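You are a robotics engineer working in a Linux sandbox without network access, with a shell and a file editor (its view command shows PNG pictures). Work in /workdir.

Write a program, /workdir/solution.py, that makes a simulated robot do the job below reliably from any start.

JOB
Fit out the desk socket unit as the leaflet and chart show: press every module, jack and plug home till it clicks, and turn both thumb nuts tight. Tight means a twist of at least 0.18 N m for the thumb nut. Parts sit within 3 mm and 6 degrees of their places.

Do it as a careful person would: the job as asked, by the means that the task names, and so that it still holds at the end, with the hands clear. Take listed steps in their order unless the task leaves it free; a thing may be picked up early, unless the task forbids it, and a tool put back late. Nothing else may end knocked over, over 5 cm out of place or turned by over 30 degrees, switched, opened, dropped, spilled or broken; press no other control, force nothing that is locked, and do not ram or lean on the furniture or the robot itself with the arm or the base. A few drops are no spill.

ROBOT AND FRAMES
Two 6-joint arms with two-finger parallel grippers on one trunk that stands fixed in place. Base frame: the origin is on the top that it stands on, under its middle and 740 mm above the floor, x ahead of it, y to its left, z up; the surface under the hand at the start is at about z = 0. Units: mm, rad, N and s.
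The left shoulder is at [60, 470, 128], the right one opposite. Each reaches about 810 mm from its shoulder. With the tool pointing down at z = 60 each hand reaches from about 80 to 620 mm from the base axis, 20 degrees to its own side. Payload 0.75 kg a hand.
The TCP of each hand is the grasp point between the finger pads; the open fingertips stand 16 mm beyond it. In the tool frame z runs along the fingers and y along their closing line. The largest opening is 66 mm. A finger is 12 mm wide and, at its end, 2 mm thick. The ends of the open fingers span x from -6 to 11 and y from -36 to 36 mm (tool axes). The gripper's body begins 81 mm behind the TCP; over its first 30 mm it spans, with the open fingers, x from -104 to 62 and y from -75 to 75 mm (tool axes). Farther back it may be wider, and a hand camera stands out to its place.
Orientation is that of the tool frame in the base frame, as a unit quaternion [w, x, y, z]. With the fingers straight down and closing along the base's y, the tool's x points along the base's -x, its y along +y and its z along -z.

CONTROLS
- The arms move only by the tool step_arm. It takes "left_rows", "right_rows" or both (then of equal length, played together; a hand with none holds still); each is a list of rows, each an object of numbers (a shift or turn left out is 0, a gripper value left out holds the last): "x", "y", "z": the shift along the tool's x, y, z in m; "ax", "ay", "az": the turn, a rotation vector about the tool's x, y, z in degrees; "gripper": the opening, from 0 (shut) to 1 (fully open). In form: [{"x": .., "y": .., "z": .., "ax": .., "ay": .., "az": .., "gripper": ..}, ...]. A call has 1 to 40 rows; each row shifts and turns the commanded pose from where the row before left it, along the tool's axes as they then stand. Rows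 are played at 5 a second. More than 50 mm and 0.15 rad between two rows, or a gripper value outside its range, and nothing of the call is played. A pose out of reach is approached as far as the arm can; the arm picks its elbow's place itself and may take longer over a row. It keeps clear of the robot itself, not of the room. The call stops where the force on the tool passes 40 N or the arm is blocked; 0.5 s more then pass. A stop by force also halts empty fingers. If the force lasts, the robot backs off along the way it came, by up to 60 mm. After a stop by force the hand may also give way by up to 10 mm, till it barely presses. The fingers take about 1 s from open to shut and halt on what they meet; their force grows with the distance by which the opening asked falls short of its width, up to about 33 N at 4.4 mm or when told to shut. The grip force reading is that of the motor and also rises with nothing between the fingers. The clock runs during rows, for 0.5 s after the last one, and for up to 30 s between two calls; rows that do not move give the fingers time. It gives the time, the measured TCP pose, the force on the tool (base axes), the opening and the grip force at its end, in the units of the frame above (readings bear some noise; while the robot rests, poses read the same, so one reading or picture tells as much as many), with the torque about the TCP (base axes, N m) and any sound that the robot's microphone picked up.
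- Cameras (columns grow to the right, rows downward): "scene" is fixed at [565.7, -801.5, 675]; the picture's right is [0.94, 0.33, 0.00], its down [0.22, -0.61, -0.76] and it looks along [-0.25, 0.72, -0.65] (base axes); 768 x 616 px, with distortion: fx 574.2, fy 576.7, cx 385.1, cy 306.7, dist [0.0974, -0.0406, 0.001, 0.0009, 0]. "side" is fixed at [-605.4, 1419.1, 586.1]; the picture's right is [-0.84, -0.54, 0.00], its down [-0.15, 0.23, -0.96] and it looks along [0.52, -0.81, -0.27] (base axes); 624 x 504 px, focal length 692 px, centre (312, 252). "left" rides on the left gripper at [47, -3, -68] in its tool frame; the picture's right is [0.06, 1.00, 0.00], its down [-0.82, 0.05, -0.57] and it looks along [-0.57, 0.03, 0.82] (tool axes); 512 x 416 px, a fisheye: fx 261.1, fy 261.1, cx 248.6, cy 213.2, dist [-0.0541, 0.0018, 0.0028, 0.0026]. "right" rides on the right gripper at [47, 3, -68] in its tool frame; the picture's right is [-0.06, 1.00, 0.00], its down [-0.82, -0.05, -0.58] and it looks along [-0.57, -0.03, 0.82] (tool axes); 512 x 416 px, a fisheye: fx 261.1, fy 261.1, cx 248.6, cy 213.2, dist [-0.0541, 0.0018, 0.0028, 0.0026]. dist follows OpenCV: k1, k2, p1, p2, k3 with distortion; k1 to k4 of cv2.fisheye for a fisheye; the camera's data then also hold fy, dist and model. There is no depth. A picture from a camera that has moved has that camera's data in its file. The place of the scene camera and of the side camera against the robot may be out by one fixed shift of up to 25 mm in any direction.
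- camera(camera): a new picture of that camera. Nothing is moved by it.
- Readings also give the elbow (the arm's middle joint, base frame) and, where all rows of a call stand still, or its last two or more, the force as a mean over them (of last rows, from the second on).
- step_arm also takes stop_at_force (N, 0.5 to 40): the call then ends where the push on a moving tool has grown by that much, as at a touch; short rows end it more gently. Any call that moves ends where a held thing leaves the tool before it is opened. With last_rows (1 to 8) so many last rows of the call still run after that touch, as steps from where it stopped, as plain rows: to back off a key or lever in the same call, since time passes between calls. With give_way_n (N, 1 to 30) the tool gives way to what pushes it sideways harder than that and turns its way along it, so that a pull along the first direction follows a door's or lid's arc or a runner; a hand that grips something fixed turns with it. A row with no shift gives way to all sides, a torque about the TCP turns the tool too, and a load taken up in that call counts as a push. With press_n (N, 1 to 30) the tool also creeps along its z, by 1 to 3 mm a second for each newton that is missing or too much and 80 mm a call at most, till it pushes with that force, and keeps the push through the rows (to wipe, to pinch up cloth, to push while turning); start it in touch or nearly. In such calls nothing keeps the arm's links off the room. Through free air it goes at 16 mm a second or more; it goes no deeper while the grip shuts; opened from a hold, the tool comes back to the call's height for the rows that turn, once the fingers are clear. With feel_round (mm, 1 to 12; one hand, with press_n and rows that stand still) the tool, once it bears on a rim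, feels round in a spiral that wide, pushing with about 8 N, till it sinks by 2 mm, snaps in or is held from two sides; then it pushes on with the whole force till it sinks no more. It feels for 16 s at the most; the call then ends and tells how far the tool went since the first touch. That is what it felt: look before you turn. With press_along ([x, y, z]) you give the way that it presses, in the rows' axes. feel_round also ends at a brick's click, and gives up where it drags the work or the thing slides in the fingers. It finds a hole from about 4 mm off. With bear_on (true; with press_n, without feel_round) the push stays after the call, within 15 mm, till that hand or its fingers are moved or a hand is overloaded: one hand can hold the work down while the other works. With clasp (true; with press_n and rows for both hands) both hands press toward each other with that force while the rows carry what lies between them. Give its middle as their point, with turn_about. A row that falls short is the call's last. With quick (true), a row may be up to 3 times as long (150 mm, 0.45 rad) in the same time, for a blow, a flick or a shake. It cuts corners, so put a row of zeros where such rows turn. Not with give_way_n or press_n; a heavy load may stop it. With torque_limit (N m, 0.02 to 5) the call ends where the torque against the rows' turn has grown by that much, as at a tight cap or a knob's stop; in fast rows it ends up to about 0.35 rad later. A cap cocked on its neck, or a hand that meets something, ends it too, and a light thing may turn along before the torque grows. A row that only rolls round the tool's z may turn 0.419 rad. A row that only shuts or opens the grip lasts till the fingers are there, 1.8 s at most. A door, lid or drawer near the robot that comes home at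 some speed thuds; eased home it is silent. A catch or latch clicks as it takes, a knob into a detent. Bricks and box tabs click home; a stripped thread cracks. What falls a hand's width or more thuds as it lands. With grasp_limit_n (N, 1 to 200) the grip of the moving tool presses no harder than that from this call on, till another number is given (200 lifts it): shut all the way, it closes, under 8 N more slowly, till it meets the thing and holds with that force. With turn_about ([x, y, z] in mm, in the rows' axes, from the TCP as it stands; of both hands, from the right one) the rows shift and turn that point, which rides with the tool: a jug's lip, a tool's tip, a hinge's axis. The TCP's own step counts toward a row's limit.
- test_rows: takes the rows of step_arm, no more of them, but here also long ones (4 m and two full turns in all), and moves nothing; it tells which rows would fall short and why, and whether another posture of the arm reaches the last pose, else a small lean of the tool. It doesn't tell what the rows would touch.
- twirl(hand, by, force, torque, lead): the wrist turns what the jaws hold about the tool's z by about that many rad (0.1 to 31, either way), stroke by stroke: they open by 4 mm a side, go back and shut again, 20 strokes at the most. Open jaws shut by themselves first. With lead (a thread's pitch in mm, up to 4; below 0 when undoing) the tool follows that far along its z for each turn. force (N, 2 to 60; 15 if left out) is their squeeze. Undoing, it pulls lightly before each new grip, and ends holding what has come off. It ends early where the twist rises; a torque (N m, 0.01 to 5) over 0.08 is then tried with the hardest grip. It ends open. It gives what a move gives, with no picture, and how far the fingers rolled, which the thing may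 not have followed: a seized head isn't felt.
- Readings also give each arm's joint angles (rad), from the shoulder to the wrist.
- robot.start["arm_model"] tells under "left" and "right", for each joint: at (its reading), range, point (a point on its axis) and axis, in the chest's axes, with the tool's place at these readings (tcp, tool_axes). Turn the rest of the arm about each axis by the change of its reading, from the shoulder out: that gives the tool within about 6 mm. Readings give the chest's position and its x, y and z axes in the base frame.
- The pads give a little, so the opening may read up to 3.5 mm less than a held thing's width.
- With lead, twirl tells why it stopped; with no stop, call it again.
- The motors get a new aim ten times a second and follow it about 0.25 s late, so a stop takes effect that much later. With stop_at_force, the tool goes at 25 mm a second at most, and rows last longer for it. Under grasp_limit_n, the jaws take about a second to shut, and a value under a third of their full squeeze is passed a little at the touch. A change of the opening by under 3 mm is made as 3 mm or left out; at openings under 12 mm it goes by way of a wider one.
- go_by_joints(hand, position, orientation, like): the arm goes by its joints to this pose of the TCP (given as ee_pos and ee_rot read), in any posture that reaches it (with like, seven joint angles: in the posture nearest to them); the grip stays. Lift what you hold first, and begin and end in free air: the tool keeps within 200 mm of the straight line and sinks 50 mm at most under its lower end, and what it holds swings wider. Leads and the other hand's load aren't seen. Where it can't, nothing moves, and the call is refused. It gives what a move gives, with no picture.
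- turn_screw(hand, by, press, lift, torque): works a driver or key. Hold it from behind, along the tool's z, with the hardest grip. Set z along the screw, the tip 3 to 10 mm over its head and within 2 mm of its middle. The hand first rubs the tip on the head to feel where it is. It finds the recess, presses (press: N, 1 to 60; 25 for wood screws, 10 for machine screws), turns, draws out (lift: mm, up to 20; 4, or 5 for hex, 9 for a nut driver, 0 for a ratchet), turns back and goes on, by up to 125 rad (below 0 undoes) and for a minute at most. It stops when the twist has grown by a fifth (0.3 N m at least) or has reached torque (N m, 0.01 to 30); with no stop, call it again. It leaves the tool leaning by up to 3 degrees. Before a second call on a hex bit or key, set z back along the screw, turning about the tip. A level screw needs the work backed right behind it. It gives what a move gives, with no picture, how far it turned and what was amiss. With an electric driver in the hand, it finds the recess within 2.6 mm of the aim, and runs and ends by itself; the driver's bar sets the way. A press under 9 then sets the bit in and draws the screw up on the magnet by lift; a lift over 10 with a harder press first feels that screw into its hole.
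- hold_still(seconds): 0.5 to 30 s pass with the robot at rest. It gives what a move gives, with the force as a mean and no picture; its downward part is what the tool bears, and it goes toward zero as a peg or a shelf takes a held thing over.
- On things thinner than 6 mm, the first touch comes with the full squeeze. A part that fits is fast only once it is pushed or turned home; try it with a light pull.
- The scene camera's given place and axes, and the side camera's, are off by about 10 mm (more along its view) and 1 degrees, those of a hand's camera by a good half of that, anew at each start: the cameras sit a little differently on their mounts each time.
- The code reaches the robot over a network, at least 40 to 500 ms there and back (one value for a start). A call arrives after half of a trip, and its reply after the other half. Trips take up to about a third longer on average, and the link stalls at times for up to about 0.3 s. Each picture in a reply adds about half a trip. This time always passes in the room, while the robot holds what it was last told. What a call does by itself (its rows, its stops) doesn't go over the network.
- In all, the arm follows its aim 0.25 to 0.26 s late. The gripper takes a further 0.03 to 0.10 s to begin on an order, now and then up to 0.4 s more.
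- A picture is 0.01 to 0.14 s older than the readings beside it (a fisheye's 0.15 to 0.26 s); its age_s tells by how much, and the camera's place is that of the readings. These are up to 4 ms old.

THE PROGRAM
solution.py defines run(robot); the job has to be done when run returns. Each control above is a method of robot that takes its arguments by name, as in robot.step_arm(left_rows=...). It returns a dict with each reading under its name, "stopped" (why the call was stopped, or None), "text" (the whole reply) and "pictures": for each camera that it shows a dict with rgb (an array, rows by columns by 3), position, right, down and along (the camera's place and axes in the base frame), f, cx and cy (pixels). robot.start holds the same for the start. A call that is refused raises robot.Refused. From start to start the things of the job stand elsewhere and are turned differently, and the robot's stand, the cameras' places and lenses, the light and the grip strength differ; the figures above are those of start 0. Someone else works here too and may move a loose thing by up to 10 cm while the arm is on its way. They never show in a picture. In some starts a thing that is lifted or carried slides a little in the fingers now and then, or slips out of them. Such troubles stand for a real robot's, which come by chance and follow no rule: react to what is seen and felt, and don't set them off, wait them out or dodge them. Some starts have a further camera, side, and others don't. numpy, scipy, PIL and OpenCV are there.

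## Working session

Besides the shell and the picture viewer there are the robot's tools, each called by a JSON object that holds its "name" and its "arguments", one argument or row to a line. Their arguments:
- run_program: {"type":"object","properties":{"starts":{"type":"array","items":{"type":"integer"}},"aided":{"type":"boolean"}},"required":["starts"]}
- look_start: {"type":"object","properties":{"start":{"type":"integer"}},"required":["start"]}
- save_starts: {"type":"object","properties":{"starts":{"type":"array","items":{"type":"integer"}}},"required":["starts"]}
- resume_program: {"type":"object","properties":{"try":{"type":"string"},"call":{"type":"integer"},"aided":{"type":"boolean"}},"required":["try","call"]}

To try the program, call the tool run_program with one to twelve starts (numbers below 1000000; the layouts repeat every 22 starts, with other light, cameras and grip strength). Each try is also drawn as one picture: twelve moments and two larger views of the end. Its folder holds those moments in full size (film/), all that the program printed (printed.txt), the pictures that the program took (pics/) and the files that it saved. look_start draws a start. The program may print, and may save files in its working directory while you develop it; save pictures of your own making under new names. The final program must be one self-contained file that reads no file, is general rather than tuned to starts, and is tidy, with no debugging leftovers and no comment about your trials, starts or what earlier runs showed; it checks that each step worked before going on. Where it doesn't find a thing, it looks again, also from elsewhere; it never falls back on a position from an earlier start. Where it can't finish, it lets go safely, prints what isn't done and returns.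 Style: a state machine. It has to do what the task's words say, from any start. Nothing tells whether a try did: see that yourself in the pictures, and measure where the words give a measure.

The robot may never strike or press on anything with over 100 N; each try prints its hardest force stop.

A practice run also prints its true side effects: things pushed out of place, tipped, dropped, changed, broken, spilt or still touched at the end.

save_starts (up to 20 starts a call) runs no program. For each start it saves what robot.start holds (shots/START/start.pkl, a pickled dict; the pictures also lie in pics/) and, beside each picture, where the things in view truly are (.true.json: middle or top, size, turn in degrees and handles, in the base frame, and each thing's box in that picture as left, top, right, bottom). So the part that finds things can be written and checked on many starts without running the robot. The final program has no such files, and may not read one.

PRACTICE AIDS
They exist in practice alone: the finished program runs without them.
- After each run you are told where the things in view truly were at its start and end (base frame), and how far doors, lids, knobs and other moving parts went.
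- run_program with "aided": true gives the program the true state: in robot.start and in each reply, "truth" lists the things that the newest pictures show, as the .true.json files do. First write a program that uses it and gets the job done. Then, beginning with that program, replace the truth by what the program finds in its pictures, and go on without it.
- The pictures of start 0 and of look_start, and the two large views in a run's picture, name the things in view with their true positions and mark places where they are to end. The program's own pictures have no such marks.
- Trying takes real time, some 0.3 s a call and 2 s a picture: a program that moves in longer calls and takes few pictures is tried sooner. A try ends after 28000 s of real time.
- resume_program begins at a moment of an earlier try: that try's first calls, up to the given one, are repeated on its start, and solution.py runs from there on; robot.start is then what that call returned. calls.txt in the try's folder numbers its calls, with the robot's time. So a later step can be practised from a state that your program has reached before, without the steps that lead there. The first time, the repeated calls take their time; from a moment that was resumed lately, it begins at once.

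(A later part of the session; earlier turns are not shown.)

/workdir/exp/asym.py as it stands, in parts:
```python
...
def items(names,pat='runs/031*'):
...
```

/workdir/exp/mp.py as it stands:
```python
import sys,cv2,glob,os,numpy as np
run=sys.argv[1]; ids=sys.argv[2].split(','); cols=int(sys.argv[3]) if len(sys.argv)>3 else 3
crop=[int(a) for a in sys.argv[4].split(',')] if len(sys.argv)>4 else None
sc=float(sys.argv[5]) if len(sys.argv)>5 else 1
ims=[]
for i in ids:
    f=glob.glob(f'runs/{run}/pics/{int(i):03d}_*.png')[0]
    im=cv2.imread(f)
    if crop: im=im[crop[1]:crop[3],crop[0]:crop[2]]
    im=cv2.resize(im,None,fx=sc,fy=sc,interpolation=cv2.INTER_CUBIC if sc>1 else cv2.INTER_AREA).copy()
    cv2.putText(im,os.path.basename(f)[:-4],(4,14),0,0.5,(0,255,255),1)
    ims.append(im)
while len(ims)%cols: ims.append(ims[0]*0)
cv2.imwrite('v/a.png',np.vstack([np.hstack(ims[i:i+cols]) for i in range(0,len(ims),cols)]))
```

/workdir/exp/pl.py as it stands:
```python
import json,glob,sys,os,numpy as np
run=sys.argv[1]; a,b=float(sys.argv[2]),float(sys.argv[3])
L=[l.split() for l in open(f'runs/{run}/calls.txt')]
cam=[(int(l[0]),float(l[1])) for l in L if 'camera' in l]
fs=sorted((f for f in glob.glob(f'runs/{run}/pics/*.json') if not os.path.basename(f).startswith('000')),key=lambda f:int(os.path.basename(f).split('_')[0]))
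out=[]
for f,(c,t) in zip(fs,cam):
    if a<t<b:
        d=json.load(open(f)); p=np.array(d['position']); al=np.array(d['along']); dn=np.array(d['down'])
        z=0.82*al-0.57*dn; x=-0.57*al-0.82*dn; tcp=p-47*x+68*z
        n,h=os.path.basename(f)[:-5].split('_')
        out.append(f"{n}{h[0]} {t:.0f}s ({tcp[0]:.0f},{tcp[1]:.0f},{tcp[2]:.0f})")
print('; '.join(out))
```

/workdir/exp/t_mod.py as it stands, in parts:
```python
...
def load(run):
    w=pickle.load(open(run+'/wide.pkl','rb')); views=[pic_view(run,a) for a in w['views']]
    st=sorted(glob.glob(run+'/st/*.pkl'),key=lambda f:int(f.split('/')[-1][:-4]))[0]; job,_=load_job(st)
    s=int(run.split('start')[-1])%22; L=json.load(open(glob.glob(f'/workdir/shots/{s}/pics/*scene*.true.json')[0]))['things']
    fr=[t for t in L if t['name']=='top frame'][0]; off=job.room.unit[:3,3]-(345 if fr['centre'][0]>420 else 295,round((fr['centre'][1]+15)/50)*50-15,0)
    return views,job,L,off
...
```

View /workdir/v/a.png

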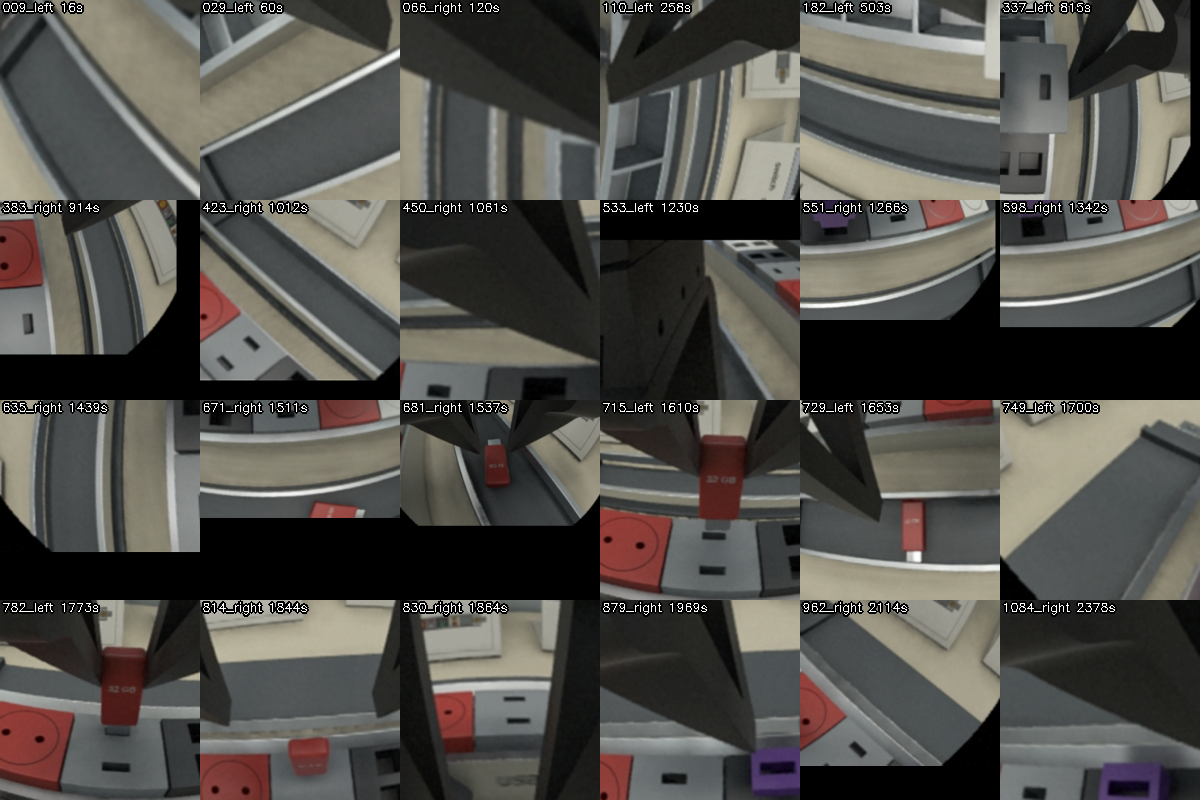

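```bash
cd /workdir; python exp/pl.py 043_start112 1400 1790; ls runs/043_start112/pics | grep -E "^(6[4-9]|7[0-5])[0-9]_.*png" | cut -d_ -f1 | tr '\n' ','; awk '$2>1650 && $2<1712 {printf "%s %s %s; ", $1,$2,$4}' runs/043_start112/calls.txt
```

```text
625r 1403s (346,-115,102); 632r 1435s (344,-114,60); 635r 1439s (343,-115,90); 638r 1446s (349,-112,96); 646r 1457s (350,-111,97); 649r 1463s (236,-42,120); 652r 1466s (239,-42,84); 656r 1472s (239,-43,126); 660r 1482s (353,-63,114); 668r 1507s (353,-63,98); 671r 1511s (354,-63,127); 674r 1516s (343,-55,122); 676r 1525s (462,-49,120); 678r 1534s (445,-22,74); 681r 1537s (445,-21,38); 686r 1545s (447,-15,77); 688r 1552s (322,-63,139); 690l 1556s (345,15,187); 693l 1559s (334,-15,166); 699l 1568s (330,-32,158); 704l 1581s (351,-69,121); 712l 1606s (354,-65,100); 715l 1610s (351,-68,119); 720l 1632s (352,-67,105); 723l 1636s (337,-69,132); 726l 1643s (364,-59,107); 729l 1653s (436,-7,107); 732r 1666s (446,-48,80); 735r 1669s (447,-51,40); 740r 1675s (450,-51,84); 743l 1684s (328,-25,159); 744r 1684s (330,-72,135); 747r 1694s (325,-64,139); 749l 1700s (344,18,186); 752l 1703s (332,-16,164); 759l 1713s (328,-34,154); 764l 1725s (352,-68,117); 771l 1748s (352,-65,103); 774l 1752s (353,-68,123); 782l 1773s (352,-66,104); 785l 1777s (352,-69,121)
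646,649,652,656,660,668,671,674,676,678,681,686,688,690,693,699,704,712,715,720,723,726,729,732,735,740,743,744,747,749,752,759,672 1651.6 step_arm; 673 1652.7 step_arm; 674 1652.8 camera; 675 1661.4 step_arm; 676 1665.5 step_arm; 677 1665.6 camera; 678 1666.6 go_by_joints; 679 1668.5 step_arm; 680 1668.6 camera; 681 1670.4 step_arm; 682 1672.0 step_arm; 683 1674.6 step_arm; 684 1674.8 camera; 685 1679.6 step_arm; 686 1683.9 step_arm; 687 1684.0 camera; 688 1684.2 camera; 689 1690.2 step_arm; 690 1694.3 step_arm; 691 1694.4 camera; 692 1699.4 step_arm; 693 1699.5 camera; 694 1700.5 go_by_joints; 695 1702.5 step_arm; 696 1702.6 camera; 697 1704.8 step_arm; 698 1706.1 step_arm; 699 1708.1 step_arm; 700 1709.8 step_arm; 
```

```bash
cd /workdir; python exp/mp.py 043_start112 660,668,671,704,712,720,723,729,732,735,740,743 4 70,50,450,380 0.8
```

```text
(no output)
```

View /workdir/v/a.png

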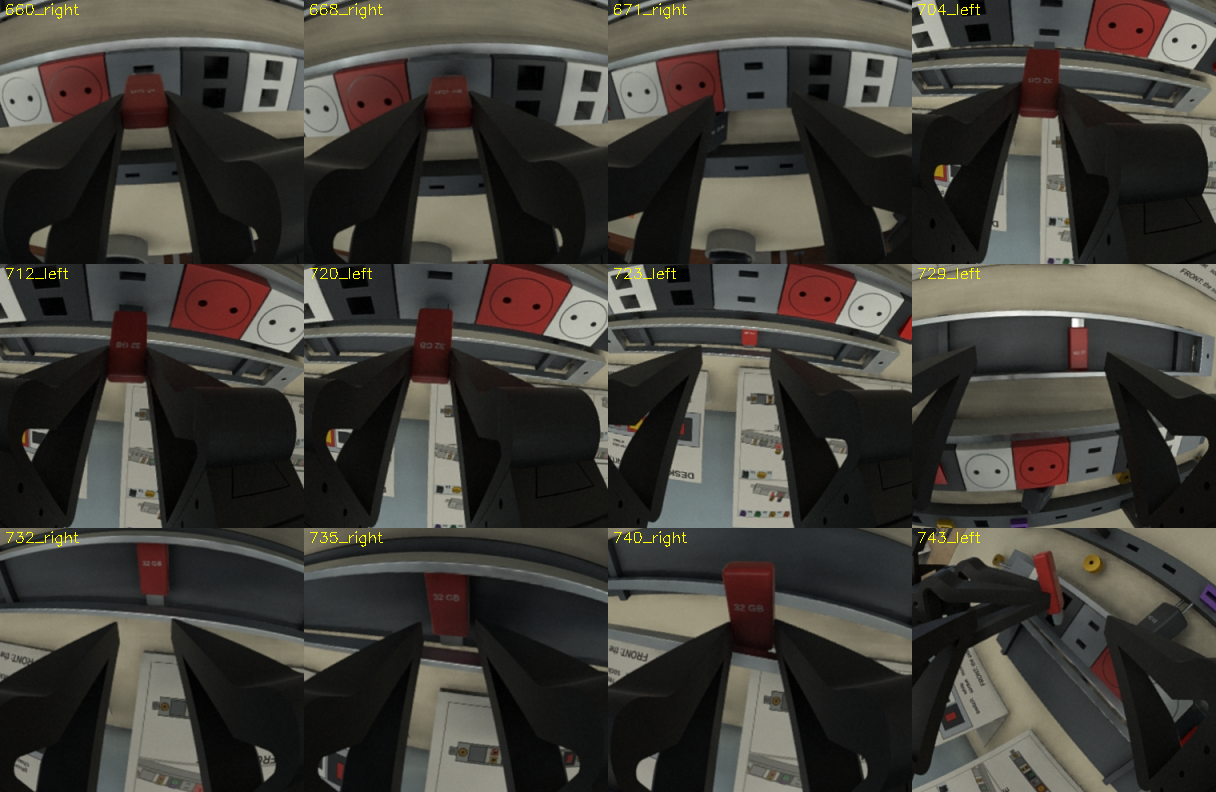

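```bash
cd /workdir; cat > exp/ins.py <<'E'
import glob,re,sys,collections
rows=[]
for r in sorted(glob.glob('runs/03[4589]_start*')):
    try: L=[l.rstrip() for l in open(r+'/log.txt') if '  off ' not in l]
    except FileNotFoundError: continue
    name=None
    for i,l in enumerate(L):
        m=re.match(r'\d+ (\d+) \d+ INSERT (.*)',l)
        if m: name=m.group(2)
        m=re.search(r'in\? \[(.*)\] hand (\S+) hole (\S+) (\S+)',l)
        if m:
            off=[float(x) for x in m.group(1).split()]
            felt=[x for x in L[max(i-8,0):i] if ' felt ' in x]
            fz=float(re.search(r'felt \[(.*?)\]',felt[-1]).group(1).split()[2]) if felt else 99
            nxt=[x for x in L[i+1:i+9] if re.search(r'INSPECT|CHOOSE|TROUBLE| over | load ',x)]
            rel=bool(nxt) and ('INSPECT' in nxt[0] or 'CHOOSE' in nxt[0])
            seated=[x for x in L[i+1:i+9] if ' seated ' in x]
            sm=re.search(r'seated (\S+) \S+ \[(.*?)\]',seated[0]) if seated and rel and 'INSPECT' in nxt[0] else None
            rows.append((r[5:],l.split()[1],name,off,float(m.group(2)),float(m.group(3)),float(m.group(4)),fz,rel,(float(sm.group(1)),float(sm.group(2).split()[2])) if sm else None))
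import pickle; pickle.dump(rows,open('v/ins.pkl','wb'))
c=collections.Counter()
for row in rows:
    k=row[2].split()[-1]; c[k,'released' if row[8] else 'kept','LOST' if row[9] and row[9][0]<0.56 else '']+=1
print(sorted(c.items()))
for row in rows:
    if row[9] and row[9][0]<0.56: print(row)
E
python exp/ins.py; python - <<'E'
import pickle
rows=pickle.load(open('/workdir/v/ins.pkl','rb'))
print('stick: offz, offxy, hand, hole, holez, feltz, released, seated')
for r in rows:
    if r[2]=='memory stick' and r[0][:3] in('038','039'): print(r[0][-2:],r[1],'%5.1f %4.1f'%(r[3][2],(r[3][0]**2+r[3][1]**2)**.5),r[4],r[5],r[6],r[7],'REL' if r[8] else '-',r[9] or '',end=' | ')
E
```

```text
[(('carrier', 'kept', ''), 18), (('carrier', 'released', ''), 26), (('charger', 'kept', ''), 22), (('charger', 'released', ''), 28), (('dongle', 'released', ''), 2), (('jack', 'kept', ''), 5), (('jack', 'released', ''), 95), (('module', 'kept', ''), 13), (('module', 'released', ''), 14), (('nut', 'kept', ''), 9), (('nut', 'released', ''), 68), (('plug', 'kept', ''), 3), (('plug', 'released', ''), 3), (('receiver', 'kept', ''), 6), (('receiver', 'released', ''), 4), (('socket', 'kept', ''), 17), (('socket', 'released', ''), 8), (('stick', 'kept', ''), 8), (('stick', 'released', ''), 86), (('switch', 'kept', ''), 9), (('switch', 'released', ''), 7)]
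stick: offz, offxy, hand, hole, holez, feltz, released, seated
66 910   0.8  0.9 0.86 0.67 4.2 4.9 REL (0.72, 4.6) | 66 1019   1.3  1.7 0.85 0.86 1.1 1.4 REL  | 67 1552   0.9  0.4 0.81 0.83 -0.2 0.8 REL (0.82, -1.2) | 67 1666   3.5  2.1 0.83 0.82 -0.3 -1.9 REL  | 67 2903   1.1  1.9 0.75 0.68 0.1 0.9 REL (0.81, 1.8) | 71 1443   1.3  1.0 0.86 0.75 7.2 4.8 REL (0.8, 4.5) | 71 1528  -2.6  0.9 0.76 0.88 -0.4 -2.2 REL  | 73 1144   0.4  0.8 0.85 0.82 1.8 4.6 REL (0.87, 1.6) | 73 1230  -2.1  1.7 0.8 0.86 0.5 -2.1 REL  | 73 2527   2.6  0.6 0.82 0.77 3.7 2.5 REL (0.86, 1.3) | 78 1227   0.8  0.0 0.83 0.79 0.7 0.7 REL (0.82, -1.0) | 78 1333  -0.8  1.5 0.82 0.85 0.5 -0.9 REL  | 78 2674   3.2  0.2 0.82 0.77 5.4 3.1 REL (0.81, 2.3) | 79 1415   3.8  0.7 0.75 0.83 3.0 3.7 REL (0.89, 2.5) | 79 1507   0.2  1.9 0.88 0.74 -0.2 -2.9 REL  | 80 1437   0.7  1.1 0.8 0.74 1.3 3.8 REL (0.88, 1.9) | 80 1522   2.0  2.3 0.87 0.65 -1.3 -3.9 REL  | 80 2894   3.6  3.8 0.64 0.82 4.9 3.3 REL (0.81, 0.5) | 81 1201   0.2  0.3 0.75 0.74 -0.4 0.5 REL (0.65, -0.7) | 81 1278  -3.5  1.5 0.7 0.83 -0.2 -3.2 REL  | 82 1078   4.0  0.7 0.85 0.84 3.7 3.9 REL (0.87, 3.4) | 82 1206   0.5  2.5 0.78 0.67 -0.9 0.4 REL  | 82 3517   2.3  1.2 0.86 0.84 2.3 1.9 REL (0.88, 2.4) | 84 1197   0.4  0.6 0.81 0.8 1.0 0.6 REL (0.79, -1.3) | 84 1296   0.0  1.8 0.84 0.71 0.0 -3.7 REL  | 84 2498   2.4  0.9 0.79 0.74 7.3 2.3 REL (0.85, 1.9) | 86 1451   0.6  0.6 0.79 0.83 -0.8 0.7 REL (0.83, -1.7) | 86 1546   2.2  1.8 0.85 0.81 -0.5 -2.9 REL  | 86 3118  -4.3  4.0 0.71 0.74 3.3 2.6 REL (0.8, 2.3) | 87 1227   6.5  0.6 0.77 0.7 5.1 6.3 -  | 87 1284   1.6  0.9 0.85 0.67 -0.3 5.7 REL (0.68, 7.6) | 87 1363  -1.5  1.6 0.81 0.85 2.4 -1.5 REL  | 83 1156  -3.9  0.5 0.85 0.77 0.0 0.9 REL (0.85, -1.2) | 83 1240   0.7  0.9 0.87 0.85 0.2 -4.0 REL  | 83 2396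   3.4  0.8 0.71 0.71 6.5 3.3 -  | 83 2441   1.2  0.8 0.7 0.75 6.2 1.2 -  | 83 2484  -0.5  0.1 0.61 0.72 1.7 -0.3 REL (0.83, 1.8) | 85 1184   0.8  0.8 0.83 0.84 2.0 4.6 REL (0.85, 2.7) | 85 1276   1.3  0.5 0.87 0.86 1.1 1.1 REL  | 85 2484   3.0  0.6 0.83 0.77 5.7 2.6 REL (0.83, 2.3) | 90 1329   3.5  1.0 0.74 0.8 1.5 3.4 REL (0.72, 1.1) | 90 1401   1.5  1.3 0.85 0.83 0.7 -2.8 REL  | 91 931   1.3  0.3 0.82 0.78 2.9 1.1 REL (0.81, -0.8) | 91 1049  -0.4  0.9 0.84 0.85 0.4 -0.2 REL  | 91 2170   6.0  1.2 0.75 0.74 1.9 1.9 REL (0.8, 1.9) | 92 1158   3.3  0.9 0.82 0.81 3.7 3.7 REL (0.89, 3.5) | 92 1251  -0.6  0.7 0.82 0.81 -0.7 4.0 REL  | 92 2467   2.0  4.2 0.74 0.8 -1.3 1.7 REL (0.9, 2.9) | 94 1158   0.7  0.7 0.87 0.7 -0.5 4.5 REL (0.64, 9.0) | 94 1255   2.2  1.4 0.87 0.66 -0.3 -1.8 REL  | 95 1107   5.0  0.1 0.83 0.81 2.6 4.7 REL (0.78, 3.3) | 95 1187  -1.9  3.1 0.79 0.71 5.4 -2.2 -  | 95 1207  -2.0  3.9 0.79 0.69 5.5 -2.2 -  | 95 1235  -1.8  4.1 0.8 0.68 2.4 -2.3 -  | 95 1275  -1.4  1.2 0.76 0.71 -0.5 -1.3 REL  | 95 2351   8.2  5.0 0.77 0.57 8.4 8.0 -  | 96 1240   4.4  1.0 0.74 0.83 3.4 4.4 REL (0.89, 3.0) | 96 1330  -3.0  2.8 0.71 0.64 -0.2 -2.8 REL  | 96 2442  -0.3  1.6 0.67 0.74 -0.7 -0.1 REL (0.88, 2.6) | 97 936   5.1  0.4 0.76 0.76 2.9 5.0 REL (0.71, 2.7) | 97 1008   1.2  1.9 0.85 0.73 -0.5 -3.3 REL  | 97 2066  -2.2  1.8 0.87 0.77 2.9 4.2 REL (0.88, 1.2) | 98 852   3.7  0.5 0.82 0.82 3.5 3.9 REL (0.88, 3.3) | 98 922  -1.6  3.0 0.87 0.82 0.7 -1.3 REL  | 99 1334   7.5  0.9 0.76 0.76 6.0 6.7 REL (0.83, 3.1) | 99 1441   0.5  1.4 0.86 0.85 0.6 0.5 REL  | 
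```

```bash
cd /workdir; cmp solution.py old/solution_GOOD_043.py && echo same; ls runs | tail -15; for s in 112 113 114 115 116 117 118 119 120 121 122 123; do echo "== $s"; cat runs/043_start$s/printed.txt | tail -8; done
```

```text
same
042_start109
042_start110
042_start111
043_start112
043_start113
043_start114
043_start115
043_start116
043_start117
043_start118
043_start119
043_start120
043_start121
043_start122
043_start123
== 112
2000 s, take yellow jack: the fingers did not shut on it as they should
2027 s, take yellow jack: the fingers did not shut on it as they should
2292 s, set_down yellow jack: a move was cut short: stopped in row 14 (left hand): the force on the tool passed its limit at 40 N (the readings are from after the stop); the commanded pose is now the measured one
2343 s, take yellow jack: the fingers were held up
2419 s, take_frame top frame: the frame is no longer there
2488 s, take_frame top frame: the frame is no longer there
Not done: top frame, left thumb nut, right thumb nut, safety plug, charger, receiver, memory stick, video dongle
== 113
540 s, insert blank module: it does not go in
596 s, insert blank module: it does not go in
1805 s, insert left thumb nut: it does not go in
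1844 s, insert left thumb nut: it does not go in
Every part has clicked home and both thumb nuts are tight.
== 114
443 s, insert white carrier: it does not go in
558 s, insert white carrier: it does not go in
873 s, insert switch: it does not go in
939 s, insert switch: it does not go in
Every part has clicked home and both thumb nuts are tight.
== 115
925 s, approach purple jack: no clear way
2720 s, insert charger: it does not go in
Every part has clicked home and both thumb nuts are tight.
== 116
636 s, insert switch: it does not go in
1305 s, insert memory stick: it does not go in
1393 s, insert memory stick: it does not go in
2613 s, insert charger: it does not go in
Every part has clicked home and both thumb nuts are tight.
== 117
467 s, insert charging module: it does not go in
701 s, take switch: a thing left the fingers
1289 s, insert yellow jack: it does not go in
Every part has clicked home and both thumb nuts are tight.
== 118
579 s, insert switch: it does not go in
681 s, take yellow jack: the fingers did not shut on it as they should
1719 s, insert right thumb nut: it does not go in
1761 s, insert right thumb nut: it does not go in
1837 s, insert right thumb nut: it does not go in
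Every part has clicked home and both thumb nuts are tight.
== 119
Every part has clicked home and both thumb nuts are tight.
== 120
175 s, take blank module: a thing left the fingers
970 s, insert white socket: it does not go in
1034 s, insert white socket: it does not go in
1101 s, insert white socket: it does not go in
1366 s, insert white carrier: it does not go in
Not done: blank module, purple jack, green jack, yellow jack, orange jack, top frame, left thumb nut, right thumb nut, safety plug, charger, receiver, memory stick, video dongle
== 121
Every part has clicked home and both thumb nuts are tight.
== 122
453 s, insert red socket: a thing left the fingers
668 s, insert blank module: it does not go in
Every part has clicked home and both thumb nuts are tight.
== 123
581 s, insert white carrier: it does not go in
2163 s, insert charger: it does not go in
Every part has clicked home and both thumb nuts are tight.
```

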